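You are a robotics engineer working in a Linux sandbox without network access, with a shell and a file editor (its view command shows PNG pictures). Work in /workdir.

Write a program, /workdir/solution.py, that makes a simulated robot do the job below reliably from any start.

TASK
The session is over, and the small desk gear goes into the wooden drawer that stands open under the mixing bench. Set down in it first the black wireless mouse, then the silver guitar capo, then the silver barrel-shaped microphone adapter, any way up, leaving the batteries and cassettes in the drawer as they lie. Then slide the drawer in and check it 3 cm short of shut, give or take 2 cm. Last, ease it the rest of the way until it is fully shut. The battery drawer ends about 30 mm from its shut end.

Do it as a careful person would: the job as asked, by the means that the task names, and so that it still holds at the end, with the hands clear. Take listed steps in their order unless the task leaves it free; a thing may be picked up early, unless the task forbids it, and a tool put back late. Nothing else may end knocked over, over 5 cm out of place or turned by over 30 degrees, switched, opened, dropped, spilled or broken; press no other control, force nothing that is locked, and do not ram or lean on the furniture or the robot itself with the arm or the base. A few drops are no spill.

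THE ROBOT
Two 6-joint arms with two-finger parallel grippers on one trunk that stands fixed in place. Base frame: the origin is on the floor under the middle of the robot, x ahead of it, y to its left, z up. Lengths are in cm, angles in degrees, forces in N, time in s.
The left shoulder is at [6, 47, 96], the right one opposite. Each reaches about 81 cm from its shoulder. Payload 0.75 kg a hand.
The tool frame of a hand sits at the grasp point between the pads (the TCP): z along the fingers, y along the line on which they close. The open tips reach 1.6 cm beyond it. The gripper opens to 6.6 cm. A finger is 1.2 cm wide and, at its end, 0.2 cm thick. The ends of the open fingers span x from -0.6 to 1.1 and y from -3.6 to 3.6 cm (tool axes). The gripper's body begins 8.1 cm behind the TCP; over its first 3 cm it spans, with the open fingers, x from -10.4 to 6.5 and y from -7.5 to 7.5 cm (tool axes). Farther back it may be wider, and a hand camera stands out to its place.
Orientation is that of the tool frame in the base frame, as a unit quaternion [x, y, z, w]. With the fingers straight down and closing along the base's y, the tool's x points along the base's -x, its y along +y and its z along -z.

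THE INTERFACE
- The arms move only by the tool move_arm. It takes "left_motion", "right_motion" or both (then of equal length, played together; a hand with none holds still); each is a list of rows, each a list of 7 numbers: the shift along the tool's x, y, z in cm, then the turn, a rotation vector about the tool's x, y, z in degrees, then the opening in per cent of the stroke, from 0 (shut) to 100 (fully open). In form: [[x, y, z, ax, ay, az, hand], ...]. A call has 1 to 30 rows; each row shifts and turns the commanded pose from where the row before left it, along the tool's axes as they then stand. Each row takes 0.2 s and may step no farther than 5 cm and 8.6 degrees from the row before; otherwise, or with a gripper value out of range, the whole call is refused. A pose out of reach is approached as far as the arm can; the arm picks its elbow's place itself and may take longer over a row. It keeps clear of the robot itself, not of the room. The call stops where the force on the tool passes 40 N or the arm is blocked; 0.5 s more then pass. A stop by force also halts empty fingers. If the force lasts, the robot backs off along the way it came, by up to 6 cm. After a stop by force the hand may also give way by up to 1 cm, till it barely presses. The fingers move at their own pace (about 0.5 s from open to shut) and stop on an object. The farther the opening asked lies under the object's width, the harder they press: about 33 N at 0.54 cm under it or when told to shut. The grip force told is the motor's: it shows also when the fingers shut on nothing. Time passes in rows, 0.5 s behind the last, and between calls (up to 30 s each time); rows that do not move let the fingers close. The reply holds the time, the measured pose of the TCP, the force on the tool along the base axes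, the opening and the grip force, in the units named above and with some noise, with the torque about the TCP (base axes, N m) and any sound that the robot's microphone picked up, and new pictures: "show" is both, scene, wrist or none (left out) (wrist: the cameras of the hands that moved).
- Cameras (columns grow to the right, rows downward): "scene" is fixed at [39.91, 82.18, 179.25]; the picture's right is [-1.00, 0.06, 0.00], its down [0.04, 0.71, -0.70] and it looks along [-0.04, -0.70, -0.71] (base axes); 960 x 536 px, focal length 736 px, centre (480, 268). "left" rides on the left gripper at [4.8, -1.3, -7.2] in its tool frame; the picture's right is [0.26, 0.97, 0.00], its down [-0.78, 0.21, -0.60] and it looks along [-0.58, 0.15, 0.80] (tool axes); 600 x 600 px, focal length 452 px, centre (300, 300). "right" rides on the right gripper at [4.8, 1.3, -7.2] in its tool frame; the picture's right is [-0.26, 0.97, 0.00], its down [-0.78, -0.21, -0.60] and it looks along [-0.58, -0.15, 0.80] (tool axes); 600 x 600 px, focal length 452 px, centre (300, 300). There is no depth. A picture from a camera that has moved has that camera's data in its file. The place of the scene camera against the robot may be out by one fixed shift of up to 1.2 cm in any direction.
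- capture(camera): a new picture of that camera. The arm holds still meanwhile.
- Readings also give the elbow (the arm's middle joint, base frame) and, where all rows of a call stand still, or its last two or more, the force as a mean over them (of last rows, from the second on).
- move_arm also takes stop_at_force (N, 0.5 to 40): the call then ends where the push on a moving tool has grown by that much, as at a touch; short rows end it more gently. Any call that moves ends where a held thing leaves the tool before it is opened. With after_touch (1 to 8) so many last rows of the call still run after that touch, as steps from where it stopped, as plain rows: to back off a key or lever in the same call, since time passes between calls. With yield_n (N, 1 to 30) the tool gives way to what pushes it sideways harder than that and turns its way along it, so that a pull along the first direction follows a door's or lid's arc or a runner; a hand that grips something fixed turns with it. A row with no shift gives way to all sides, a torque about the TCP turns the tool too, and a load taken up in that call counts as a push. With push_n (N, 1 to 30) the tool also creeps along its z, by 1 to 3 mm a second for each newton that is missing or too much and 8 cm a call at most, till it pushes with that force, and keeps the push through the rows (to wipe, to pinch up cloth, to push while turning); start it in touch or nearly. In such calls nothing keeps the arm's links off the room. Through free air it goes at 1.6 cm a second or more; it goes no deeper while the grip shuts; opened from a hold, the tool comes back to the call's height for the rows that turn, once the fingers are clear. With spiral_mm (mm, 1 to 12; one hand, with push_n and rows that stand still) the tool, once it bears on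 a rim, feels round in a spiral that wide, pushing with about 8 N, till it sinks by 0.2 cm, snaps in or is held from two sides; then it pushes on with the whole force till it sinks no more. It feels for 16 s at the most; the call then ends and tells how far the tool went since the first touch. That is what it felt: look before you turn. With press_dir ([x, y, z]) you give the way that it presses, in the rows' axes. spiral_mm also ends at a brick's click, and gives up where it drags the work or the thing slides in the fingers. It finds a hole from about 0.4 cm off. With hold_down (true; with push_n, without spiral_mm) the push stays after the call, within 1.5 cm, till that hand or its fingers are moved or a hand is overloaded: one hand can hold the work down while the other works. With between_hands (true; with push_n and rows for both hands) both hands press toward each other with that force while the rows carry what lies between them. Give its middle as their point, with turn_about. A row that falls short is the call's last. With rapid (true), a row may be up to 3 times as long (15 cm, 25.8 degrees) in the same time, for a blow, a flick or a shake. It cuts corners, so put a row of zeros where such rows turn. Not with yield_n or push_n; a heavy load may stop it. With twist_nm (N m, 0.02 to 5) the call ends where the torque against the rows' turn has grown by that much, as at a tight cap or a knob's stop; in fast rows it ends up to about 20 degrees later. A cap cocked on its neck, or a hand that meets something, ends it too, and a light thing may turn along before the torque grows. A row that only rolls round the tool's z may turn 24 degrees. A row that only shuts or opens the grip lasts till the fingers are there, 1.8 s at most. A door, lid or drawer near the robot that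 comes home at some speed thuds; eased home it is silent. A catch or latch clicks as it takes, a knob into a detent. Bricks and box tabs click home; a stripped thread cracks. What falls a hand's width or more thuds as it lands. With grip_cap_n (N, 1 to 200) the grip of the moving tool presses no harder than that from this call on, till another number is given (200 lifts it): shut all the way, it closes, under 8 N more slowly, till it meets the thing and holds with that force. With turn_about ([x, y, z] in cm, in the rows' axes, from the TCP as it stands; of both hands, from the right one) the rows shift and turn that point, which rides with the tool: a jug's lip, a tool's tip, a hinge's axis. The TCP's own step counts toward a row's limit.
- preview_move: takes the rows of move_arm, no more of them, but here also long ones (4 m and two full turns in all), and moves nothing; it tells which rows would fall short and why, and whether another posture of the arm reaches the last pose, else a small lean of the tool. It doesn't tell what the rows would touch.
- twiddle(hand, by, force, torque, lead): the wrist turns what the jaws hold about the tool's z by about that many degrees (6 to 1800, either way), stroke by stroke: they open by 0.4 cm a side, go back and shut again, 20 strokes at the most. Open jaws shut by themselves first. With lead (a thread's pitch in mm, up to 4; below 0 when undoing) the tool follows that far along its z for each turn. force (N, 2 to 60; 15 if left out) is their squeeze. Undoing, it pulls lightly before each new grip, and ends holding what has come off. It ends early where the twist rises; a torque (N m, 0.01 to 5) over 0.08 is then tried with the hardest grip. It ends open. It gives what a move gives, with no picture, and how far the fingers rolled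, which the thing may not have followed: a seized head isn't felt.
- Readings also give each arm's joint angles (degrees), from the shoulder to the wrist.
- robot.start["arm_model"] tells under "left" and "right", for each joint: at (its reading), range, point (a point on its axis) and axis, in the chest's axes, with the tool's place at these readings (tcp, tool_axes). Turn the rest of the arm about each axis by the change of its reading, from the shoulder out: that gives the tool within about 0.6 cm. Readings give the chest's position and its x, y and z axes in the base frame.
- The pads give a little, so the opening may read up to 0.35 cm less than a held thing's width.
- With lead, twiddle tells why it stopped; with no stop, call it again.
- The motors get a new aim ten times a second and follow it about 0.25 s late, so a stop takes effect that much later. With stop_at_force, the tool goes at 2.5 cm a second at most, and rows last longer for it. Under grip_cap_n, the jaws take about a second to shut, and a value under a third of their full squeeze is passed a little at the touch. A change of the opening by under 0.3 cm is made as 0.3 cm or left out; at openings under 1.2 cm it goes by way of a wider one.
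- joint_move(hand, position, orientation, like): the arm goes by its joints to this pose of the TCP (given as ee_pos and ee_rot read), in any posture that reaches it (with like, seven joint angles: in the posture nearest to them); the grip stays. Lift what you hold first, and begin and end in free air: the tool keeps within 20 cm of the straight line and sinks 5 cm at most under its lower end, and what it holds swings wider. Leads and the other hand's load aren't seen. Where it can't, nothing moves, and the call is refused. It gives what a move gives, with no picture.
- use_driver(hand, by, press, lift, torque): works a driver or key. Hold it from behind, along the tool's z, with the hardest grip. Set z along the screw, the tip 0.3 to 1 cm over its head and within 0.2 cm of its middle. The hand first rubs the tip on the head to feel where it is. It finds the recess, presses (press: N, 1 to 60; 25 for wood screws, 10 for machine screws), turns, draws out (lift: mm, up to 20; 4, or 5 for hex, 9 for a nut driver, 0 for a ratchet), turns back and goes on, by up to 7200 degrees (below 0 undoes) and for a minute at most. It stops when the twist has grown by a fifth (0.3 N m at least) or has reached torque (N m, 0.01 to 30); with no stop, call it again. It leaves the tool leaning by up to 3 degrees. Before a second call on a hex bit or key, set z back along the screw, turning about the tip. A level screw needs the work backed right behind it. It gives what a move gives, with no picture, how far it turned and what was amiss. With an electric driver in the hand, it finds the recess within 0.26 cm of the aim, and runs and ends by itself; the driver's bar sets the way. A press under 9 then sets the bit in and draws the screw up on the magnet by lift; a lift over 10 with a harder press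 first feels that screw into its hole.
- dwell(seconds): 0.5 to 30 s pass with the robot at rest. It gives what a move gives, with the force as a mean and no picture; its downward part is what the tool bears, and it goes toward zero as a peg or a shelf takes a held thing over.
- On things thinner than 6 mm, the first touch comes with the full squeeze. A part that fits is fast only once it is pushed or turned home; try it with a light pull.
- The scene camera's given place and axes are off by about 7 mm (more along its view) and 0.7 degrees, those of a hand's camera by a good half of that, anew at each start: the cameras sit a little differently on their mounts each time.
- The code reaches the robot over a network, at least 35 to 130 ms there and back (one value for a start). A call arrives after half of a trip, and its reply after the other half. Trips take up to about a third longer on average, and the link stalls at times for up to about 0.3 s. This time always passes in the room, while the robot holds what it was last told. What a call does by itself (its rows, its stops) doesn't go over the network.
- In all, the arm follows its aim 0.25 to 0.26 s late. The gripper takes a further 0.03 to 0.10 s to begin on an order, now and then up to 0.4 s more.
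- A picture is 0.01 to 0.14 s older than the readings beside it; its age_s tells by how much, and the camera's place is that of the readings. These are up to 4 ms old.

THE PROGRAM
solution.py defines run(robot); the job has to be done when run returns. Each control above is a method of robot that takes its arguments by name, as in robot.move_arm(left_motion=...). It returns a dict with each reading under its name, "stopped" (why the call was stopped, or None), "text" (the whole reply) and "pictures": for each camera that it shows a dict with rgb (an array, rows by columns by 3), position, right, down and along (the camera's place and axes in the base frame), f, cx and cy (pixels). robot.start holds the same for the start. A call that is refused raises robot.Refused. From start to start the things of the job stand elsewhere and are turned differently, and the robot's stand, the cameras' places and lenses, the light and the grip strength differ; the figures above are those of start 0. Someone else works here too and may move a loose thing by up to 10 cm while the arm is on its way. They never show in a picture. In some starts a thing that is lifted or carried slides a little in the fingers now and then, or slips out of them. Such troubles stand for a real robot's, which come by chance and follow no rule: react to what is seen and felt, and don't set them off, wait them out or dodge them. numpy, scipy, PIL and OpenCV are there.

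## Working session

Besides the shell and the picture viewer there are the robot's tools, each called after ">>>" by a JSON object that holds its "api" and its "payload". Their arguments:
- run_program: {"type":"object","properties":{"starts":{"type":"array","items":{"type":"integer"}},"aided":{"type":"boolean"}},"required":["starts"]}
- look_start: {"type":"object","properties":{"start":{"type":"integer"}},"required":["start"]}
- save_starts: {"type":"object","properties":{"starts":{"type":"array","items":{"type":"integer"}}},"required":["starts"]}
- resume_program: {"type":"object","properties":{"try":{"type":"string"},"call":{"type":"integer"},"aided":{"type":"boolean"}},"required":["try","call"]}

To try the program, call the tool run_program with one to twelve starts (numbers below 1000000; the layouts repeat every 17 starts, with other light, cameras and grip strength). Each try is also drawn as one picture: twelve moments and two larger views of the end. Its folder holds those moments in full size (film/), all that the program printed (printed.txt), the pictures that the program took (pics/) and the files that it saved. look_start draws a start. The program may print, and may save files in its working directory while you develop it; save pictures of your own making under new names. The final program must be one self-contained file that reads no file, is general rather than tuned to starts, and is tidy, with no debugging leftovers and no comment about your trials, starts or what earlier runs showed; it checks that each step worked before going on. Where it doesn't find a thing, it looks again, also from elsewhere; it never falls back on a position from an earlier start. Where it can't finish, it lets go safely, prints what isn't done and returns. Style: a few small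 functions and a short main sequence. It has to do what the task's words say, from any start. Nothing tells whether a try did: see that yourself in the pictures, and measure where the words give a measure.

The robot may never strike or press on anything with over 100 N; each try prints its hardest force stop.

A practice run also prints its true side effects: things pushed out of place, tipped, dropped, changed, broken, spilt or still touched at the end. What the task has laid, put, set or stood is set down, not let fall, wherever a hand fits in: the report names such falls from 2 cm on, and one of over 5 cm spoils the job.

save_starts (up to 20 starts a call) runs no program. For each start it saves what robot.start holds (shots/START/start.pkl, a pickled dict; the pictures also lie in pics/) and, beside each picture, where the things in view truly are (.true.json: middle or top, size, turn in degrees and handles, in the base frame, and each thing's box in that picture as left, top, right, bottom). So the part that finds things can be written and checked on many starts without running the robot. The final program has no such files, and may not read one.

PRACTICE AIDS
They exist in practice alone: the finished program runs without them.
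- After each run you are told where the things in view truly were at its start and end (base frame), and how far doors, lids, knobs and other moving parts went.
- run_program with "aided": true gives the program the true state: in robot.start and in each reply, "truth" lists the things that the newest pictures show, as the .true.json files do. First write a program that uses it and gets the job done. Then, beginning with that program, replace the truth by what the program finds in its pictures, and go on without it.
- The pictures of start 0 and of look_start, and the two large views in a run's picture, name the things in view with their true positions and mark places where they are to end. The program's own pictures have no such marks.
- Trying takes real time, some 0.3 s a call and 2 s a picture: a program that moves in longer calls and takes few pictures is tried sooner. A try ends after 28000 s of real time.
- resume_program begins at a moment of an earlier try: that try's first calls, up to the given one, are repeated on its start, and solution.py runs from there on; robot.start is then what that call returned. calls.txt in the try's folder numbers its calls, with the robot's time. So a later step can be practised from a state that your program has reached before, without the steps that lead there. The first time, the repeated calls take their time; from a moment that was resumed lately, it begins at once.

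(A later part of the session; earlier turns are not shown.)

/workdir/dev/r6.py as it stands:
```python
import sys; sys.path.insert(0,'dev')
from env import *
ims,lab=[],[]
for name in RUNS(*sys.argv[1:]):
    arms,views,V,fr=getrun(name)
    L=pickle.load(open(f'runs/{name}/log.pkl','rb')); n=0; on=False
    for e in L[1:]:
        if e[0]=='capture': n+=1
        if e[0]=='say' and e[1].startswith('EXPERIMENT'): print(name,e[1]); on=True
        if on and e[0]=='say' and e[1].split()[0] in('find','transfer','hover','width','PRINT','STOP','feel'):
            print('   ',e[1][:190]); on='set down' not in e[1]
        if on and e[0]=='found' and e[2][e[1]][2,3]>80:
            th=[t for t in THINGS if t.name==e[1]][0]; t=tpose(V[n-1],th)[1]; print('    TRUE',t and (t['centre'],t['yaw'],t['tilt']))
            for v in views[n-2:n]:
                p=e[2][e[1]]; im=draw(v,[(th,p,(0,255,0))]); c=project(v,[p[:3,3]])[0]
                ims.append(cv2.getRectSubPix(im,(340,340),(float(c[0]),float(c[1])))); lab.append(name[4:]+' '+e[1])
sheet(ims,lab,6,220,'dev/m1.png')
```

>>> {"api": "run_program", "payload": {"starts": [96,103,104], "aided": true}}

```text
start 96: the program ran to its end; ended at 525 s after 229 calls; force stops 0; side effects: none; picture: runs/019_start96/film.png
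truly, at the start (base frame, cm): wireless mouse middle [55.6, 28.2, 85.5], turned 167.0 degrees; battery drawer tray top [49.8, 2.0, 71.6], turned -90.0 degrees; guitar capo middle [55.9, 11.5, 84.6], turned 10.0 degrees; microphone barrel adapter middle [64.8, -11.6, 84.9], turned 141.0 degrees; battery drawer middle [44.0, 2.0, 73.6], slid to 22.0 (shut 0.0, open 30.0); rechargeable cell middle [34.5, 3.8, 72.3], turned -81.0 degrees; rechargeable cell middle [37.9, 4.3, 72.3], turned -81.0 degrees; rechargeable cell middle [41.0, 4.0, 72.3], turned -93.0 degrees; rechargeable cell middle [44.2, 4.3, 72.3], turned -83.0 degrees; rechargeable cell middle [47.2, 3.8, 72.3], turned -85.0 degrees; cassette middle [55.9, -10.0, 72.1], turned -88.0 degrees; rechargeable cell middle [34.7, 11.3, 72.3], turned -90.0 degrees; rechargeable cell middle [37.9, 11.2, 72.3], turned -81.0 degrees; rechargeable cell middle [41.5, 11.3, 72.3], turned -94.0 degrees; rechargeable cell middle [34.8, 17.8, 72.3], turned -94.0 degrees; rechargeable cell middle [44.4, 11.2, 72.3], turned -99.0 degrees
truly, at the end (base frame, cm): wireless mouse middle [40.4, -5.2, 74.3], turned 160.0 degrees; battery drawer tray top [49.8, 2.0, 71.6], turned -90.0 degrees; guitar capo middle [39.4, -4.3, 72.2], turned 13.0 degrees; microphone barrel adapter middle [64.8, -11.6, 84.9], turned 141.0 degrees; battery drawer middle [44.0, 2.0, 73.6], slid to 22.0 (shut 0.0, open 30.0); arranger keyboard octave two d key middle [38.1, -53.6, 74.3], turned to -0.0 degrees (shut 0.0, open 3.0); arranger keyboard octave two c key middle [38.7, -51.2, 74.3], turned to -0.0 degrees (shut 0.0, open 3.0); arranger keyboard octave two c sharp key middle [41.7, -52.5, 75.2], turned to -0.0 degrees (shut 0.0, open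 3.0); arranger keyboard octave two d sharp key middle [41.7, -54.7, 75.2], turned to -0.0 degrees (shut 0.0, open 3.0); arranger keyboard octave two e key middle [38.7, -56.0, 74.3], turned to -0.0 degrees (shut 0.0, open 3.0); arranger keyboard pitch bend lever middle [39.0, -45.0, 74.1], turned to -0.0 degrees (shut 0.0, open 42.0); arranger keyboard octave two f key middle [38.7, -57.9, 74.3], turned to -0.0 degrees (shut 0.0, open 3.0); arranger keyboard octave two f sharp key middle [41.7, -59.2, 75.2], turned to -0.0 degrees (shut 0.0, open 3.0); arranger keyboard octave two g key middle [38.1, -60.3, 74.3], turned to -0.0 degrees (shut 0.0, open 3.0); arranger keyboard octave two g sharp key middle [41.7, -61.4, 75.2], turned to -0.0 degrees (shut 0.0, open 3.0); arranger keyboard octave two a key middle [38.1, -62.5, 74.3], turned to -0.0 degrees (shut 0.0, open 3.0)
truly, parts that move: battery drawer slides from 0 (shut) to 300 (open) mm: 220 at the start, 220 to 220 on the way, 220 at the end; arranger keyboard octave two c key turns from 0 (shut) to 3 (open) degrees: -0 at the start, -0 to -0 on the way, -0 at the end; arranger keyboard octave two c sharp key turns from 0 (shut) to 3 (open) degrees: -0 at the start, -0 to -0 on the way, -0 at the end; arranger keyboard pitch bend lever turns from 0 (shut) to 42 (open) degrees: -0 at the start, -0 to -0 on the way, -0 at the end; arranger keyboard octave two d key turns from 0 (shut) to 3 (open) degrees: -0 at the start, -0 to -0 on the way, -0 at the end; arranger keyboard octave two d sharp key turns from 0 (shut) to 3 (open) degrees: -0 at the start, -0 to -0 on the way, -0 at the end; arranger keyboard octave two e key turns from 0 (shut) to 3 (open) degrees: -0 at the start, -0 to -0 on the way, -0 at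 the end; arranger keyboard octave two f key turns from 0 (shut) to 3 (open) degrees: -0 at the start, -0 to -0 on the way, -0 at the end
mouse: it no longer seems to lie there; looking again
mouse: it slipped out of the fingers; looking again
mouse: set down in the drawer
Stopped: the capo is not to be seen. Not done: stowing the capo, stowing the adapter, checking the drawer, shutting the drawer.

start 103: the program ran to its end; ended at 609 s after 305 calls; force stops 2, the hardest at 40 N; side effects: none; picture: runs/019_start103/film.png
truly, at the start (base frame, cm): wireless mouse middle [74.9, 28.6, 85.5], turned 114.0 degrees; battery drawer tray top [54.8, 7.0, 71.6], turned -90.0 degrees; guitar capo middle [59.7, 8.2, 84.6], turned 177.0 degrees; microphone barrel adapter middle [61.1, -15.1, 84.9], turned 52.0 degrees; battery drawer middle [49.0, 7.0, 73.6], slid to 22.0 (shut 0.0, open 30.0); rechargeable cell middle [39.5, 8.8, 72.3], turned -81.0 degrees; rechargeable cell middle [42.9, 9.3, 72.3], turned -81.0 degrees
truly, at the end (base frame, cm): battery drawer middle [71.0, 7.0, 73.6], slid to -0.0 (shut 0.0, open 30.0); arranger keyboard octave two d key middle [43.1, -48.6, 74.3], turned to -0.0 degrees (shut 0.0, open 3.0); arranger keyboard octave two e key middle [43.7, -51.0, 74.3], turned to -0.0 degrees (shut 0.0, open 3.0); arranger keyboard octave two f key middle [43.7, -52.9, 74.3], turned to -0.0 degrees (shut 0.0, open 3.0); arranger keyboard octave two g key middle [43.1, -55.3, 74.3], turned to -0.0 degrees (shut 0.0, open 3.0); arranger keyboard octave two c key middle [43.7, -46.2, 74.3], turned to -0.0 degrees (shut 0.0, open 3.0); arranger keyboard octave two a key middle [43.1, -57.6, 74.3], turned to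 -0.0 degrees (shut 0.0, open 3.0); arranger keyboard octave two d sharp key middle [46.7, -49.7, 75.2], turned to -0.0 degrees (shut 0.0, open 3.0); arranger keyboard octave two c sharp key middle [46.7, -47.5, 75.2], turned to -0.0 degrees (shut 0.0, open 3.0); arranger keyboard octave two f sharp key middle [46.7, -54.2, 75.2], turned to -0.0 degrees (shut 0.0, open 3.0); arranger keyboard octave two g sharp key middle [46.7, -56.4, 75.2], turned to -0.0 degrees (shut 0.0, open 3.0); arranger keyboard octave two b key middle [43.7, -59.9, 74.3], turned to -0.0 degrees (shut 0.0, open 3.0); arranger keyboard octave two a sharp key middle [46.7, -58.7, 75.2], turned to -0.0 degrees (shut 0.0, open 3.0); arranger keyboard octave three c key middle [43.7, -61.9, 74.3], turned to -0.0 degrees (shut 0.0, open 3.0); arranger keyboard pitch bend lever middle [44.0, -40.0, 74.1], turned to -0.0 degrees (shut 0.0, open 42.0); arranger keyboard octave three d key middle [43.1, -64.3, 74.3], turned to -0.0 degrees (shut 0.0, open 3.0)
truly, parts that move: battery drawer slides from 0 (shut) to 300 (open) mm: 220 at the start, 0 to 220 on the way, -0 at the end; arranger keyboard octave two c key turns from 0 (shut) to 3 (open) degrees: -0 at the start, -0 to -0 on the way, -0 at the end; arranger keyboard octave two d key turns from 0 (shut) to 3 (open) degrees: -0 at the start, -0 to -0 on the way, -0 at the end; arranger keyboard octave two c sharp key turns from 0 (shut) to 3 (open) degrees: -0 at the start, -0 to -0 on the way, -0 at the end; arranger keyboard pitch bend lever turns from 0 (shut) to 42 (open) degrees: -0 at the start, -0 to -0 on the way, -0 at the end; arranger keyboard octave two d sharp key turns from 0 (shut) to 3 (open) degrees: -0 at the start, -0 to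 -0 on the way, -0 at the end; arranger keyboard octave two e key turns from 0 (shut) to 3 (open) degrees: -0 at the start, -0 to -0 on the way, -0 at the end; arranger keyboard octave two f key turns from 0 (shut) to 3 (open) degrees: -0 at the start, -0 to -0 on the way, -0 at the end
mouse: it slipped out of the fingers; looking again
mouse: set down in the drawer
capo: set down in the drawer
adapter: set down in the drawer
drawer: halted 3.2 cm short of shut
drawer: shut

start 104: the program ran to its end; ended at 567 s after 265 calls; force stops 0; side effects: none; picture: runs/019_start104/film.png
truly, at the start (base frame, cm): wireless mouse middle [59.4, 16.9, 85.5], turned -87.0 degrees; battery drawer tray top [49.8, 12.0, 71.6], turned -90.0 degrees; guitar capo middle [68.5, 16.6, 84.6], turned -97.0 degrees; microphone barrel adapter middle [60.1, -7.8, 84.9], turned 156.0 degrees; battery drawer middle [44.0, 12.0, 73.6], slid to 22.0 (shut 0.0, open 30.0); rechargeable cell middle [34.5, 13.8, 72.3], turned -81.0 degrees; rechargeable cell middle [37.9, 14.3, 72.3], turned -81.0 degrees; rechargeable cell middle [41.0, 14.0, 72.3], turned -93.0 degrees; rechargeable cell middle [34.7, 21.3, 72.3], turned -90.0 degrees; rechargeable cell middle [34.8, 27.7, 72.3], turned -94.0 degrees; rechargeable cell middle [44.2, 14.3, 72.3], turned -83.0 degrees; cassette middle [55.9, -0.1, 72.1], turned -88.0 degrees; rechargeable cell middle [37.9, 21.2, 72.3], turned -81.0 degrees; rechargeable cell middle [38.2, 28.2, 72.3], turned -101.0 degrees; rechargeable cell middle [41.5, 21.3, 72.3], turned -94.0 degrees; rechargeable cell middle [47.2, 13.8, 72.3], turned -85.0 degrees
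truly, at the end (base frame, cm): battery drawer middle [66.0, 12.0, 73.6], slid to -0.0 (shut 0.0, open 30.0); arranger keyboard octave two g key middle [38.1, -50.3, 74.3], turned to -0.0 degrees (shut 0.0, open 3.0); arranger keyboard octave two a key middle [38.1, -52.6, 74.3], turned to -0.0 degrees (shut 0.0, open 3.0); arranger keyboard octave two f key middle [38.7, -47.9, 74.3], turned to -0.0 degrees (shut 0.0, open 3.0); arranger keyboard octave two g sharp key middle [41.7, -51.4, 75.2], turned to -0.0 degrees (shut 0.0, open 3.0); arranger keyboard octave two f sharp key middle [41.7, -49.2, 75.2], turned to -0.0 degrees (shut 0.0, open 3.0); arranger keyboard octave two a sharp key middle [41.7, -53.7, 75.2], turned to -0.0 degrees (shut 0.0, open 3.0); arranger keyboard octave two e key middle [38.7, -46.0, 74.3], turned to -0.0 degrees (shut 0.0, open 3.0); arranger keyboard octave two b key middle [38.7, -54.9, 74.3], turned to -0.0 degrees (shut 0.0, open 3.0); mini keyboard octave three f key middle [43.5, -65.7, 79.3], turned to -0.0 degrees (shut 0.0, open 3.0); arranger keyboard octave two d key middle [38.1, -43.6, 74.3], turned to -0.0 degrees (shut 0.0, open 3.0); arranger keyboard octave three c key middle [38.7, -56.9, 74.3], turned to -0.0 degrees (shut 0.0, open 3.0); arranger keyboard octave two d sharp key middle [41.7, -44.7, 75.2], turned to -0.0 degrees (shut 0.0, open 3.0); arranger keyboard octave three d key middle [38.1, -59.3, 74.3], turned to -0.0 degrees (shut 0.0, open 3.0); arranger keyboard octave three c sharp key middle [41.7, -58.1, 75.2], turned to -0.0 degrees (shut 0.0, open 3.0); arranger keyboard octave two c sharp key middle [41.7, -42.5, 75.2], turned to -0.0 degrees (shut 0.0, open 3.0)
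truly, parts that move: battery drawer slides from 0 (shut) to 300 (open) mm: 220 at the start, -0 to 220 on the way, -0 at the end; recorder record button slides from 0 (shut) to 3 (open) mm: -0 at the start, -0 to -0 on the way, -0 at the end; recorder play button slides from 0 (shut) to 3 (open) mm: -0 at the start, -0 to -0 on the way, -0 at the end; arranger keyboard octave two f key turns from 0 (shut) to 3 (open) degrees: -0 at the start, -0 to -0 on the way, -0 at the end; arranger keyboard octave two f sharp key turns from 0 (shut) to 3 (open) degrees: -0 at the start, -0 to -0 on the way, -0 at the end; arranger keyboard octave two g sharp key turns from 0 (shut) to 3 (open) degrees: -0 at the start, -0 to -0 on the way, -0 at the end; arranger keyboard octave two a sharp key turns from 0 (shut) to 3 (open) degrees: -0 at the start, -0 to -0 on the way, -0 at the end; mini keyboard octave three f key turns from 0 (shut) to 3 (open) degrees: -0 at the start, -0 to -0 on the way, -0 at the end
mouse: set down in the drawer
capo: set down in the drawer
adapter: set down in the drawer
drawer: halted 3.4 cm short of shut
drawer: shut
```

```bash
cd /workdir; python dev/r6.py 019 | cut -c1-200; grep -E "find capo|transfer" runs/019_start96/out.txt | cut -c1-200
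```

```text
019_start103 EXPERIMENT drop mouse on capo
    PRINT mouse: it slipped out of the fingers; looking again
    find mouse (61.3 6.6 84.5 95 tilt 6) | 0.89(61.3 6.6 84.6 95 tilt 6) 0.89(61.3 6.6 84.6 96) 0.89(61.1 6.6 84.7 94 tilt 5)
    TRUE ([60.9, 6.5, 86.7], 95.0, 0)
    transfer mouse left  cost 7.7 [-6. 40. -2.] w 5.5 6.6 -> (48.7 -1.8 72.1 66 tilt 7) [-32.  38.  -0.] wary
     hover match 0.77 (62.5 6.6 84.7 92 tilt 6)
     feel [ 0.03 -0.12 -0.63] [-2.8  3.6 -2.4] w 6.58
     width 5.45 29.3
       STOP stopped in row 9 (le the force on the tool passed its limit at 40 N (the rea bend 44.3
     feel [ 0.07 -0.19 -0.69] [ 10.5 -13.5  -6.7] w 5.45
    find mouse (48.6 -1.8 71.6 -111) | 0.78(82.2 2.3 84.4 19) 0.71(48.6 -1.8 70.8 -111) 0.71(48.6 -1.8 70.8 68)
    PRINT mouse: set down in the drawer
019_start96 EXPERIMENT drop mouse on capo
    PRINT mouse: it slipped out of the fingers; looking again
    find mouse (56.0 10.6 84.7 161 tilt 9) | 0.82(56.0 10.6 85.0 161 tilt 9) 0.82(56.0 10.6 85.1 161 tilt 10) 0.81(56.2 10.4 84.8 158 tilt 7)
    TRUE ([57.0, 10.3, 86.7], 156.0, 0)
    transfer mouse left  cost 6.8 [-98.  34.   3.] w 5.5 6.6 -> (40.0 -5.5 71.8 169 tilt 5) [-92.  41.   1.] wary
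     hover match 0.86 (55.9 9.5 85.0 169 tilt 9)
     feel [-0.   -0.04 -0.46] [ 7.7 -2.9  1. ] w 6.54
     width 5.95 25.7
     feel [ 0.07 -0.05 -0.09] [ 9.8 -8.  -2.5] w 5.95
    find mouse (39.8 -5.2 71.6 162) | 0.74(39.8 -5.2 72.1 162) 0.74(39.8 -5.2 72.0 162) 0.52(39.3 -6.7 71.6 -33)
    PRINT mouse: set down in the drawer
 44   107 find capo (55.2 11.7 84.0 11) | 0.69(55.2 11.7 84.0 11) 0.50(55.6 11.1 84.1 101 flipped) 0.44(64.0 -11.9 84.3 -50 flipped)
 49   140 transfer mouse left  cost 2.5 [-104.   -6.    1.] w 5.5 6.6 -> (37.4 -4.7 72.0 88 tilt 7) [178.  -8.   8.] wary
 62   179 transfer mouse left  cost 3.5 [ 78. -25.  -7.] w 5.5 6.6 -> (41.2 -5.4 71.7 -4) [ 89. -26.  -8.] wary
 91   230 transfer mouse left  cost 6.8 [-98.  34.   3.] w 5.5 6.6 -> (40.0 -5.5 71.8 169 tilt 5) [-92.  41.   1.] wary
147   326 find capo False | 0.28(53.0 -3.8 84.0 -180) 0.25(51.0 7.7 83.9 -79) 0.25(52.9 -4.5 84.2 180 flipped)
189   427 find capo False | 0.61(35.4 18.1 71.7 81 flipped) 0.55(33.4 23.0 71.7 -179) 0.33(35.3 0.9 71.4 67 flipped)
229   524 find capo False | 0.61(35.5 18.4 71.4 82 flipped) 0.53(35.6 20.2 71.6 -81) 0.39(36.6 0.5 72.1 -89 flipped)
```

View /workdir/dev/m1.png

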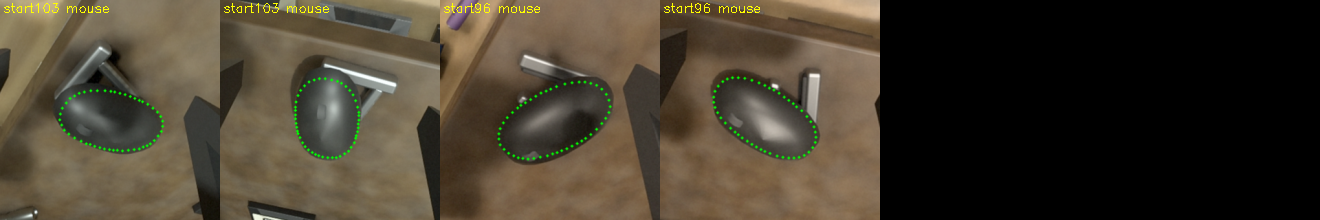

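```bash
cd /workdir && ls src dev && wc -l src/*.py && cat dev/build.sh && diff -ru dev/src_016 src | head -300
```

```text
dev:
aided.py
b.sh
build.sh
cal.py
crop.py
drop.py
ed.py
env.py
exp1.py
exp2.py
exp3.py
f1.py
final.py
final_016.py
fit1.py
fit2.py
heap.py
lay.py
lib.py
logs.py
m0_.png
m1.png
m1_.png
m2.png
m3.png
m4.png
m_adapter.png
m_capo.png
m_mouse.png
mask.png
mont.py
o.sh
o1.txt
o2.txt
o3.txt
o4.txt
p1.py
p2.py
p3.py
p4.py
pnp.py
pnp0.py
q1.py
q10.py
q11.py
q12.py
q13.py
q14.py
q2.py
q3.py
q4.py
q5.py
q6.py
q7.py
q8.py
q9.py
r1.py
r2.py
r3.py
r4.py
r5.py
r6.py
r7.py
reach.py
s1.py
s2.py
s3.py
s4.py
s5.py
s6.py
s7.py
s8.py
sfm.py
src_012
src_013
src_016
summ.py
t1.py
t2.py
t3.py
trace.py
truth.py
v1.py
v2.py
v3.py
v4.py
v5.py
v6.py

src:
a_head.py
b_arm.py
c_cal.py
d_world.py
e_plan.py
f_desk.py
g_things.py
h_look.py
i_stow.py
j_shut.py
   90 src/a_head.py
  172 src/b_arm.py
  103 src/c_cal.py
  144 src/d_world.py
   92 src/e_plan.py
   83 src/f_desk.py
  129 src/g_things.py
   71 src/h_look.py
  104 src/i_stow.py
  124 src/j_shut.py
 1112 total
#!/bin/sh
cd /workdir; cat src/[a-y]_*.py > dev/final.py
if [ "$1" = final ]; then cp dev/final.py solution.py; else cat dev/final.py dev/trace.py > solution.py; fi
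python -m pyflakes dev/final.py 2>/dev/null; wc -l solution.py
diff -ru dev/src_016/a_head.py src/a_head.py
--- dev/src_016/a_head.py	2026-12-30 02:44:44.974177741 +0000
+++ src/a_head.py	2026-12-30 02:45:42.032346100 +0000
@@ -58,6 +58,13 @@
     return np.degrees(np.arctan2(poses[..., 1, axis], poses[..., 0, axis]))
 
 
+def laid_flat(poses, level):
+    """The poses without their tilt and moved to a height; one that is mirrored stays so."""
+    flat = shift(poses[..., 0, 3], poses[..., 1, 3], level) @ turn("Z", heading(poses))
+    flat[..., 1] *= np.sign(np.linalg.det(poses))[..., None]
+    return flat
+
+
 def search(cost, bounds, tries=2000, rounds=50, brood=250):
     """The cheapest values between the bounds, and their cost: ever fewer of the best random tries walk downhill."""
     low, high = np.transpose(bounds).astype(float)
diff -ru dev/src_016/d_world.py src/d_world.py
--- dev/src_016/d_world.py	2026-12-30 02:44:44.973864581 +0000
+++ src/d_world.py	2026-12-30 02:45:42.032683250 +0000
@@ -133,8 +133,7 @@
 
     def expect(self, thing, pose):
         """Note that the thing should lie under this pose."""
-        level = BENCH_TOP if self.place(pose)[0] > 0 else DRAWER_FLOOR
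-        self.poses[thing.name] = shift(*pose[:2, 3], level) @ turn("Z", heading(pose))
+        self.poses[thing.name] = laid_flat(pose, BENCH_TOP if self.place(pose)[0] > 0 else DRAWER_FLOOR)
 
     def others(self, but):
         return [(thing, self.poses[thing.name]) for thing in THINGS if thing is not but and thing.name in self.poses]
diff -ru dev/src_016/e_plan.py src/e_plan.py
--- dev/src_016/e_plan.py	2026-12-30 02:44:44.973930271 +0000
+++ src/e_plan.py	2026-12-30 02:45:42.032842400 +0000
@@ -41,6 +41,7 @@
     bite = np.minimum((lowest - level - 0.1) / np.maximum(-hands[:, 2, 2], 0.1), 1.6)
     hands = hands @ shift(z=bite)
     cost = (skew / thing.skew) ** 2 + (roll / thing.roll) ** 2 + (pitch / 45) ** 2 + 0.3 * along**2
+    cost += (middles[:, 2, 0] / 0.2) ** 2  # on a leaning thing, a grip whose closing line is level
     cost += arm.strain(hands, raised(hands, level, CARRY_HEIGHT), hovering(hands, level))
     cost += hand_cost(desk, thing, hands, opening, level)
     cost += crowding(gap(fingers(hands, opening), placed(thing, poses)), 1.2) + crowding(bite, 0.6)
@@ -50,6 +51,7 @@
 def releases(desk, arm, thing, hands, poses, width, level, values):
     """For hands that took the thing at these poses: hand poses that set it down; its poses then; the costs."""
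     x, y, yaw, tip, roll = values.T
+    hands, poses = laid_flat(poses, 0.0) @ np.linalg.inv(poses) @ hands, laid_flat(poses, 0.0)
     facing = turn("Z", 90 - heading(hands, axis=1)) @ shift(*-poses[:, :3, 3].T)
     spots = shift(*(desk.frame @ shift(x, y, level))[:, :3, 3].T)
     lying, tilting = spots @ turn("Z", yaw) @ facing @ poses, spots @ turn("ZXY", yaw, roll, tip) @ facing
diff -ru dev/src_016/g_things.py src/g_things.py
--- dev/src_016/g_things.py	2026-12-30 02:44:44.974048711 +0000
+++ src/g_things.py	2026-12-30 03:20:15.458379594 +0000
@@ -53,25 +53,28 @@
 
 
 def sights_of(desk, thing, views, pose):
-    """The nearest few views in which nothing hides the thing's place, each with its camera and its cues."""
+    """The nearest few views that show the thing's place, each with its camera and its cues."""
     middle, sights = carry(pose, [(0, 0, thing.height / 2)]), []
     for view in sorted(views, key=lambda view: distance(camera(view), pose)):
         eye = camera(view)
         if len(sights) < 4 and desk.in_sight(eye[:3, 3], middle)[0]:
-            image = cues(view, 0.4 * REACH * view.picture["f"] / distance(eye, pose), desk.others(thing))
-            if np.isfinite(sample(image, project(view, middle + block((-1, 1), (-1, 1), (0, 0))[None]))).mean() > 0.5:
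-                sights.append((view, eye, image))
+            blur = 0.4 * REACH * view.picture["f"] / distance(eye, pose)
+            patch = project(view, middle + block((-1, 1), (-1, 1), (0, 0))[None])
+            if np.isfinite(sample(cues(view, blur), patch)).mean() > 0.5:
+                sights.append((view, eye, cues(view, blur, desk.others(thing))))
     return sights
 
 
-def match(desk, thing, views, guess, radius, spin):
+def match(desk, thing, views, guess, radius, spin, tilt=0):
     """The pose near the guess at which the thing's outline best runs along edges with wood outside, and how well."""
     sights = sights_of(desk, thing, views, guess)
     if not sights:
         return guess, 0.0
 
     def poses(values):
-        return shift(*values.T[:3]) @ guess @ turn("Z", values[:, 3])
+        turns = turn("ZXY", *values.T[3:])
+        rise = -(turns[:, 2, :2] @ thing.rim[:, :2].T).min(1)
+        return shift(*values.T[:3]) @ shift(z=rise) @ guess @ turns
 
     def fits(values):
         back, parts = np.linalg.inv(poses(values)), []
@@ -83,14 +86,23 @@
         return np.hstack(parts)
 
     def cost(values):
-        return 4 * values[:, 2] ** 2 - np.nansum(fits(values) - 0.2, 1)
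+        return ((values[:, [2, 4, 5]] / (0.5, 13, 13)) ** 2).sum(1) - np.nansum(fits(values) - 0.2, 1)
 
-    bounds = [(-radius, radius), (-radius, radius), (-0.8, 0.8), (-spin, spin)]
+    bounds = np.outer([radius, radius, 0.8, spin, tilt, tilt], (-1, 1))
     values = search(cost, bounds, int(600 * radius), 25, 120)[0]
     best = fits(values[None])
     return poses(values[None])[0], np.nansum(best) / max(np.isfinite(best).sum(), 0.6 * best.size)
 
 
+def match_near(desk, thing, views, guess):
+    """The best match at any heading. Where that overlaps another thing, it leans on it and is matched again, tilted."""
+    pose, score = match(desk, thing, views, guess, 3.5, 180)
+    others = [solid for other in desk.others(thing) for solid in placed(*other)]
+    if score > thing.likeness - 0.15 and gap(carry(pose, outline(thing)), others) < 0:
+        return match(desk, thing, views, laid_flat(pose, level_of(pose)), 1.5, 15, tilt=25)
+    return pose, score
+
+
 def busy_places(desk, thing, views, area, level):
     """Poses at the few places of an area that have the most edges round them, and nothing else that is known."""
     places, edges = edge_map(desk, views, area, level + 1, desk.others(thing))
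@@ -103,15 +115,15 @@
 
 def find_thing(desk, thing, views):
     """Note where the views show the thing, on the bench or in the drawer. False if they don't."""
-    last = [desk.poses[thing.name]] if thing.name in desk.poses else []
+    last = [laid_flat(pose, level_of(pose)) for name, pose in desk.poses.items() if name == thing.name]
     guesses = last + busy_places(desk, thing, views, WORK_AREA, BENCH_TOP)
     if last and desk.place(last[0])[0] < 8:
         floor = [(desk.front() + FRONT_THICKNESS + 0.5, 0), (0.5 - DRAWER_HALF, DRAWER_HALF - 0.5)]
         guesses += busy_places(desk, thing, views, floor, DRAWER_FLOOR)
     sides = [np.eye(4), np.diag([1, -1, 1, 1])] if thing is CAPO else [np.eye(4)]
-    found = [match(desk, thing, views, guess @ side, 3.5, 180) for guess in guesses for side in sides]
+    found = [match_near(desk, thing, views, guess @ side) for guess in guesses for side in sides]
     found = [(pose, score) for pose, score in found if score > thing.likeness and desk.has_room(thing, pose)]
     if found:
         pose, _ = max(found, key=lambda hit: hit[1] - sum(0.01 * min(distance(hit[0], before), 15) for before in last))
-        desk.poses[thing.name] = shift(z=level_of(pose) - pose[2, 3]) @ pose
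+        desk.poses[thing.name] = shift(z=level_of(pose) - carry(pose, outline(thing))[:, 2].min()) @ pose
     return bool(found)
```

```bash
cd /workdir && cat src/a_head.py src/b_arm.py src/c_cal.py
```

```text
"""Put the mouse, the capo and the adapter into the open drawer, check it short of shut, then shut it.

Lengths are in cm and angles in degrees. A pose is a 4 x 4 matrix, in the base frame unless said otherwise.
The bench frame lies on the floor under the bench's front edge, level with the middle of the drawer;
its x points into the bench.
"""
from collections import namedtuple
from contextlib import suppress
from itertools import combinations

import cv2
import numpy as np
from numpy.lib.stride_tricks import sliding_window_view
from scipy.ndimage import binary_dilation, label, maximum_filter
from scipy.spatial.transform import Rotation

# ---------------------------------------------------------------- geometry

RANDOM = np.random.default_rng(0)


def turn(axes, *angles):
    """Poses that turn about the given moving axes; the angles may be arrays."""
    angles = np.stack(np.broadcast_arrays(*angles), -1)
    poses = np.tile(np.eye(4), (angles[..., 0].size, 1, 1))
    poses[:, :3, :3] = Rotation.from_euler(axes, angles.reshape(len(poses), -1), degrees=True).as_matrix()
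    return poses.reshape(angles.shape[:-1] + (4, 4))


def shift(x=0.0, y=0.0, z=0.0):
    """Poses that only shift; the lengths may be arrays."""
    offsets = np.stack(np.broadcast_arrays(x, y, z), -1)
    poses = np.tile(np.eye(4), offsets.shape[:-1] + (1, 1))
    poses[..., :3, 3] = offsets
    return poses


def carry(poses, points):
    """The points (n x 3) as each of the poses places them."""
    return np.asarray(points) @ np.swapaxes(poses[..., :3, :3], -1, -2) + poses[..., None, :3, 3]


def grid(*axes):
    """All combinations of the values on the axes, one per row."""
    return np.stack(np.meshgrid(*axes, indexing="ij"), -1).reshape(-1, len(axes)).astype(float)


def block(xs, ys, zs, step=0.6):
    """Points that fill a box."""
    return grid(*(np.linspace(a, b, int(np.ceil((b - a) / step)) + 1) for a, b in (xs, ys, zs)))


def distance(pose, other):
    return np.linalg.norm((pose - other)[:3, 3])


def heading(poses, axis=0):
    return np.degrees(np.arctan2(poses[..., 1, axis], poses[..., 0, axis]))


def laid_flat(poses, level):
    """The poses without their tilt and moved to a height; one that is mirrored stays so."""
    flat = shift(poses[..., 0, 3], poses[..., 1, 3], level) @ turn("Z", heading(poses))
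    flat[..., 1] *= np.sign(np.linalg.det(poses))[..., None]
    return flat


def search(cost, bounds, tries=2000, rounds=50, brood=250):
    """The cheapest values between the bounds, and their cost: ever fewer of the best random tries walk downhill."""
    low, high = np.transpose(bounds).astype(float)
    values = RANDOM.uniform(low, high, (tries, len(low)))
    costs = cost(values)
    for stride, count in zip(np.geomspace(0.2, 0.01, rounds), np.geomspace(brood // 3, 2, rounds).astype(int)):
        best, shape = np.argsort(costs)[:count], (brood // count, count, len(low))
        steps = RANDOM.normal(0, stride, shape) * (RANDOM.random(shape) < 0.35) * (high - low)
        new = np.clip(values[best] + steps, low, high)
        costs = np.vstack([costs[best], cost(new.reshape(-1, len(low))).reshape(-1, count)])
        values, costs = np.vstack([values[None, best], new])[costs.argmin(0), np.arange(count)], costs.min(0)
    return values[costs.argmin()], costs.min()


def excess(values, limit=0.0):
    return np.maximum(values - limit, 0.0)


def hand_turn(yaw, pitch, roll=0.0):
    """Fingers down, then tipped forward by pitch and sideways by roll; forward is at the heading yaw."""
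    return turn("ZXY", yaw, roll, 180.0 - np.asarray(pitch))


# ---------------------------------------------------------------- the arms

UPPER_ARM, FOREARM, WRIST_TO_TCP, ELBOW_OFFSET = 30.594, 30.0, 19.97, 11.31
JOINT_LOW = np.array([-150, -80, 22, -140, 12, -165])
JOINT_HIGH = np.array([150, 67.5, 160, 140, 120, 165])
JOINT_EASE = np.array([20, 20, 30, 60, 20, 30])
JOINT_WEIGHT = np.array([1, 1, 3, 1, 1, 1])
SHOULDER_SLACK = 1.8  # friction holds the shoulder till its command has turned back this far
STROKE = 6.6
View = namedtuple("View", "arm joints width picture")


class Hitch(Exception):
    """A step did not work."""


class Slip(Hitch):
    """The thing held has left the fingers."""


class Arm:
    """One arm. Poses are true ones: the readings, corrected by the calibration in `error`."""

    def __init__(self, robot, side):
        self.robot, self.side, self.reply = robot, side, robot.start
        self.sign = 1 if side == "left" else -1
        self.shoulder = np.array([6.0, 47.0 * self.sign, 96.0])
        self.error = np.zeros(12)  # six joint offsets, then the shift and the turn of the camera on its mount
        self.shoulder_way = 1  # 1 if it last lowered the arm, -1 if it raised it
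        self.opening = STROKE
        self.load = []  # points on the thing held, in the tool frame

    def forward(self, joints):
        base, lift, bend, roll, tip, spin = np.moveaxis(joints, -1, 0)
        elbow = shift(*self.shoulder) @ turn("ZY", base, lift + ELBOW_OFFSET) @ shift(z=UPPER_ARM)
        wrist = elbow @ turn("Y", bend - ELBOW_OFFSET) @ shift(z=FOREARM)
        return wrist @ turn("ZYZ", roll, tip, spin) @ shift(z=WRIST_TO_TCP)

    def inverse(self, poses):
        """The joint angles for poses. Out of reach, the elbow comes out bent the wrong way."""
        x, y, z = np.moveaxis(poses[..., :3, 3] - WRIST_TO_TCP * poses[..., :3, 2] - self.shoulder, -1, 0)
        bend = np.arccos((x * x + y * y + z * z - UPPER_ARM**2 - FOREARM**2) / (2 * UPPER_ARM * FOREARM) + 0j)
        bend, overreach = bend.real, np.abs(bend.imag)
        lift = np.arctan2(np.hypot(x, y), z) - np.arctan2(FOREARM * np.sin(bend), UPPER_ARM + FOREARM * np.cos(bend))
        base, lift, bend = np.degrees([np.arctan2(y, x), lift, bend - overreach])
        m = turn("YZ", -lift - bend, -base) @ poses
        wrist = np.degrees([np.arctan2(m[..., 1, 2], m[..., 0, 2]), np.arccos(np.clip(m[..., 2, 2], -1, 1)),
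                            np.arctan2(m[..., 2, 1], -m[..., 2, 0])])
        return np.stack([base, lift - ELBOW_OFFSET, bend + ELBOW_OFFSET, *wrist], -1)

    def strain(self, *poses):
        """A cost that grows where one of the poses has a joint near the end of its range, and steeply beyond."""
        joints = self.inverse(np.array(np.broadcast_arrays(*poses))) - self.error[:6]
        beyond = np.maximum(JOINT_LOW - joints, joints - JOINT_HIGH).max(0)
        return (JOINT_WEIGHT * excess(1 + beyond / JOINT_EASE) ** 2 + 2 * excess(beyond)).sum(-1)

    def read_joints(self):
        return np.delete(self.reply[self.side + "_joint angles"], 2) * [-self.sign, 1, 1, -self.sign, 1, -self.sign]

    def pose(self):
        return self.forward(self.read_joints() + self.error[:6])

    def width(self):
        return self.reply[self.side + "_width"]

    def force(self):
        return np.array(self.reply[self.side + "_wrist_force"])

    def follow(self, goals, pace):
        """Go through the goals joint by joint, by at most `pace` cm a row. False if the arm was stopped."""
        path = [self.read_joints()]
        for joints in self.inverse(np.reshape(goals, (-1, 4, 4))) - self.error[:6]:
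            way = self.forward(np.linspace(path[-1], joints, 21))[:, :3, 3]
            length = 20 * np.linalg.norm(np.diff(way, axis=0), axis=1).max()
            count = int(max(length / pace, np.abs(joints - path[-1]).sum() / 8) + 0.999)
            path += list(np.linspace(path[-1], joints, count + 1)[1:])
        return self.send(path)

    def trace(self, poses):
        """Make the steps between the poses, without making up for how far the hand is off the first."""
        return self.send(self.inverse(poses) - self.error[:6])

    def nudge(self, offset):
        """Shift the fingertips a little with the wrist's joints at rest, for these move by jerks."""
        joints = self.read_joints()
        tips = carry(self.forward(joints + self.error[:6] + np.eye(4, 6, -1)), [TIP])[:, 0]
        change = np.linalg.solve((tips[1:] - tips[0]).T, offset)
        return self.send(np.linspace(joints, joints + np.append(change, (0, 0, 0)), 3))

    def send(self, path, **options):
        """Play a path of joint angles; where the shoulder reverses, an added row takes up its slack."""
        told, slack = [path[0]], np.zeros(6)
        for before, after in zip(path, path[1:]):
            if (after[1] - before[1]) * self.shoulder_way < -0.05:
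                self.shoulder_way *= -1
                slack[1] += self.shoulder_way * SHOULDER_SLACK
                told.append(before + slack)
            told.append(after + slack)
        poses = self.forward(np.array(told + told[-1:]))
        steps = np.linalg.inv(poses[:-1]) @ poses[1:]
        turns = Rotation.from_matrix(steps[:, :3, :3]).as_rotvec(degrees=True)
        rows = np.c_[steps[:, :3, 3], turns, np.full(len(steps), 100 * self.opening / STROKE)].tolist()
        for first in range(0, len(rows), 30):
            self.reply = self.robot.move_arm(**{self.side + "_motion": rows[first:first + 30]}, **options)
            stopped = self.reply["stopped"] or ""
            if stopped:
                self.shoulder_way = 1
            if self.load and (self.width() < 0.4 or "left the tool" in stopped):
                self.load = []
                raise Slip("it slipped out of the fingers")
            if stopped:
                return False
        return True

    def lowest(self, poses):
        """The height of the lowest point of the hand and its load, at these poses."""
        return carry(poses, np.vstack([HAND_BODY, fingers(np.eye(4), self.opening), *self.load]))[..., 2].min(-1)

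    def route(self, goal, above):
        """Poses on the way to the goal, raised at the shoulder so that the hand and its load pass above a height."""
        start, end = self.inverse(np.array([self.pose(), goal]))
        path = np.linspace(start, end, int(np.abs(end - start).max() / 8) + 2)
        for _ in range(4):
            path[:, 1] -= excess(above - self.lowest(self.forward(path)))
        return [*self.forward(path), goal]

    def draw_in(self, goal):
        """Near full stretch, shoulder and elbow moving together read as a hard push; so they take turns."""
        start, end = self.inverse(np.array([self.pose(), goal]))
        turns = [(0, -2.6, 0, 0, 0, 0), (0, 0.1, 0, 0, 0, 0), (0, 0, 4.7, 0, -1.5, 0), (0, 0, -0.7, 0, 0, 0)]
        count = int((min(end[2], 52) - start[2]) / 4)
        if count > 0:
            self.follow(self.forward(start + np.cumsum(turns * count, 0)), 3.0)

    def move(self, goal, pace=3.0, above=0.0):
        """Go to the goal, passing above a height if one is given."""
        for attempt in range(6):
            if above or attempt:
                self.draw_in(goal)
            if self.follow(self.route(goal, above), pace):
                return
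        raise Hitch(f"the {self.side} arm is held up")

    def settle(self, goal, pace, within):
        """Move, and work against the joints' friction till the hand is that near the goal."""
        for _ in range(8):
            self.move(goal, pace)
            if distance(self.pose(), goal) < within:
                return

    def feel_down(self, goal, step=0.4):
        """Creep down till the hand or its load comes to rest, a little past the goal at most; then ease off."""
        heights = [(self.pose() - goal)[2, 3]]
        while heights[-1] > -1.6 and len(heights) < 60:
            self.follow(shift(z=heights[-1] - step) @ goal, 1.0)
            heights.append((self.pose() - goal)[2, 3])
            patience = 4 if heights[-1] < 1.1 else 8
            if len(heights) > patience and heights[-1 - patience] - heights[-1] < step:
                self.move(shift(z=0.4) @ self.pose())
                break

    def grip(self, opening):
        """Move the fingers, gently at first so that they flick nothing away."""
        self.opening, self.load = min(opening, STROKE), []
        for force in (7, 200):
            self.send([self.read_joints()] * 2, grip_cap_n=force)

    def let_go(self):
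        self.grip(self.width() + 1.2)

    def look(self):
        return View(self, self.read_joints(), self.width(), self.robot.capture(camera=self.side)["pictures"][self.side])


# ---------------------------------------------------------------- calibration

ERROR_SPREAD = np.array([2, 0.6, 0.6, 5, 2, 3] + [0.4] * 6)
RIM = np.array([(-0.68, 3.3, -1.37), (-0.09, 3.3, 1.63), (0.92, 3.3, 1.63), (0.92, 3.46, 1.63), (1.33, 4.34, -0.37)])
OPEN_TIPS = np.array([(0.5, 3.3, 1.6), (0.5, -3.3, 1.6)])


def mount(view, error):
    """The camera's pose in the tool frame: x to the right, y down, z along."""
    told = np.eye(4)
    told[:3] = np.transpose([view.picture[key] for key in ("right", "down", "along", "position")])
    return shift(*error[6:9]) @ np.linalg.inv(view.arm.forward(view.joints)) @ told @ turn("XYZ", *error[9:])


def camera(view, error=None):
    error = view.arm.error if error is None else error
    return view.arm.forward(view.joints + error[:6]) @ mount(view, error)


def project(view, points, pose=None):
    """Columns and rows of the points in a view."""
    seen = carry(np.linalg.inv(camera(view) if pose is None else pose), points)
    return seen[..., :2] / np.maximum(seen[..., 2:], 0.5) * view.picture["f"] + centre_of(view.picture)


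def centre_of(picture):
    return np.array([picture["cx"], picture["cy"]]) - 0.5


def sample(image, pixels):
    """The image's values at a table of pixels; there are none outside it."""
    return cv2.remap(image, pixels.astype(np.float32), None, cv2.INTER_LINEAR, borderValue=(np.nan,) * 3)


def brightness(picture):
    return np.log(cv2.cvtColor(picture["rgb"], cv2.COLOR_RGB2GRAY) + np.float32(5))


def find_tips(views):
    """Where the open fingertips show in an arm's views: their dark rims stay while all else changes."""
    image = cv2.GaussianBlur(np.mean([brightness(view.picture) for view in views], 0), (0, 0), 1.0)
    told = mount(views[0], np.zeros(12))
    rim = np.vstack([np.linspace(a, b, count, endpoint=False) for a, b, count in zip(RIM, RIM[1:], (20, 14, 2, 20))])

    def cost(offsets):
        total = 0
        for side in (1, -1):
            pixels = project(views[0], rim * (1, side, 1) + offsets[:, None], told)
            along = np.gradient(pixels, axis=-2)
            across = 1.5 * along[..., ::-1] * (side, -side) / np.linalg.norm(along, axis=-1, keepdims=True)
            total += np.nan_to_num(sample(image, pixels - across) - sample(image, pixels + across)).mean(-1)
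        return total

    return project(views[0], OPEN_TIPS + search(cost, [(-0.9, 0.9)] * 3, 3000, 20)[0], told)


def features(picture):
    """Rays to the picture's key points, and their descriptors."""
    grey = (255 * (cv2.cvtColor(picture["rgb"], cv2.COLOR_RGB2GRAY) / 255) ** 0.7).astype(np.uint8)
    keys, codes = cv2.SIFT_create(1500, contrastThreshold=0.02).detectAndCompute(grey, None)
    if len(keys) < 2:
        return np.zeros((2, 3)), np.zeros((2, 128))
    rays = np.c_[np.array([key.pt for key in keys]) - 0.25 - centre_of(picture), np.full(len(keys), picture["f"])]
    return rays / np.linalg.norm(rays, axis=1, keepdims=True), np.sqrt(codes / codes.sum(1, keepdims=True))


def matches(views):
    """For each point found in two views: the views' numbers and the two rays. The fingers are left out."""
    found, keys = [], [features(view.picture) for view in views]
    for (i, (rays, codes)), (j, (other_rays, other_codes)) in combinations(enumerate(keys), 2):
        gaps = 1 - codes @ other_codes.T
        partner, least = gaps.argmin(1), np.partition(gaps, 1, axis=1)
        good = (least[:, 0] < 0.55 * least[:, 1]) & (gaps.argmin(0)[partner] == np.arange(len(gaps)))
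        good &= np.linalg.norm(rays - other_rays[partner], axis=1) > 0.01
        found.append(np.c_[np.full((good.sum(), 2), (i, j)), rays[good], other_rays[partner[good]]])
    found = np.vstack(found)
    return found[:, :2].T.astype(int), np.stack([found[:, 2:5], found[:, 5:]])


def calibrate(arms, views):
    """Fit both arms' errors so that rays to the same point meet and the fingertips show where they are."""
    numbers, rays = matches(views)
    own = [[view for view in views if view.arm is arm] for arm in arms]
    tips = [find_tips(part) for part in own]

    def misses(errors):
        errors = errors.reshape(2, -1)
        poses = np.array([camera(view, errors[arms.index(view.arm)]) for view in views])[numbers]
        first, second = (poses[..., :3, :3] @ rays[..., None])[..., 0]
        normals = np.cross(poses[1, :, :3, 3] - poses[0, :, :3, 3], [first, second])
        apart = views[0].picture["f"] * (normals[0] * second).sum(1) / np.sqrt((normals**2).sum((0, 2)))
        told_tips = [project(part[0], OPEN_TIPS, mount(part[0], error)) for part, error in zip(own, errors)]
        return np.append(apart, np.subtract(told_tips, tips))

    errors, spread = np.zeros(24), np.tile(ERROR_SPREAD, 2)
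    for scale in np.geomspace(25, 0.8, 16):
        miss = misses(errors)
        slopes = np.transpose([misses(errors + 1e-3 * unit) - miss for unit in np.eye(24)]) / 1e-3
        weighted = slopes.T * np.append((2 * scale * (1 + (miss[:-8] / scale) ** 2)) ** -2, np.ones(8))
        errors = errors - np.linalg.solve(weighted @ slopes + np.diag(spread**-2), weighted @ miss + errors / spread**2)
    arms[0].error, arms[1].error = errors.reshape(2, -1)
```

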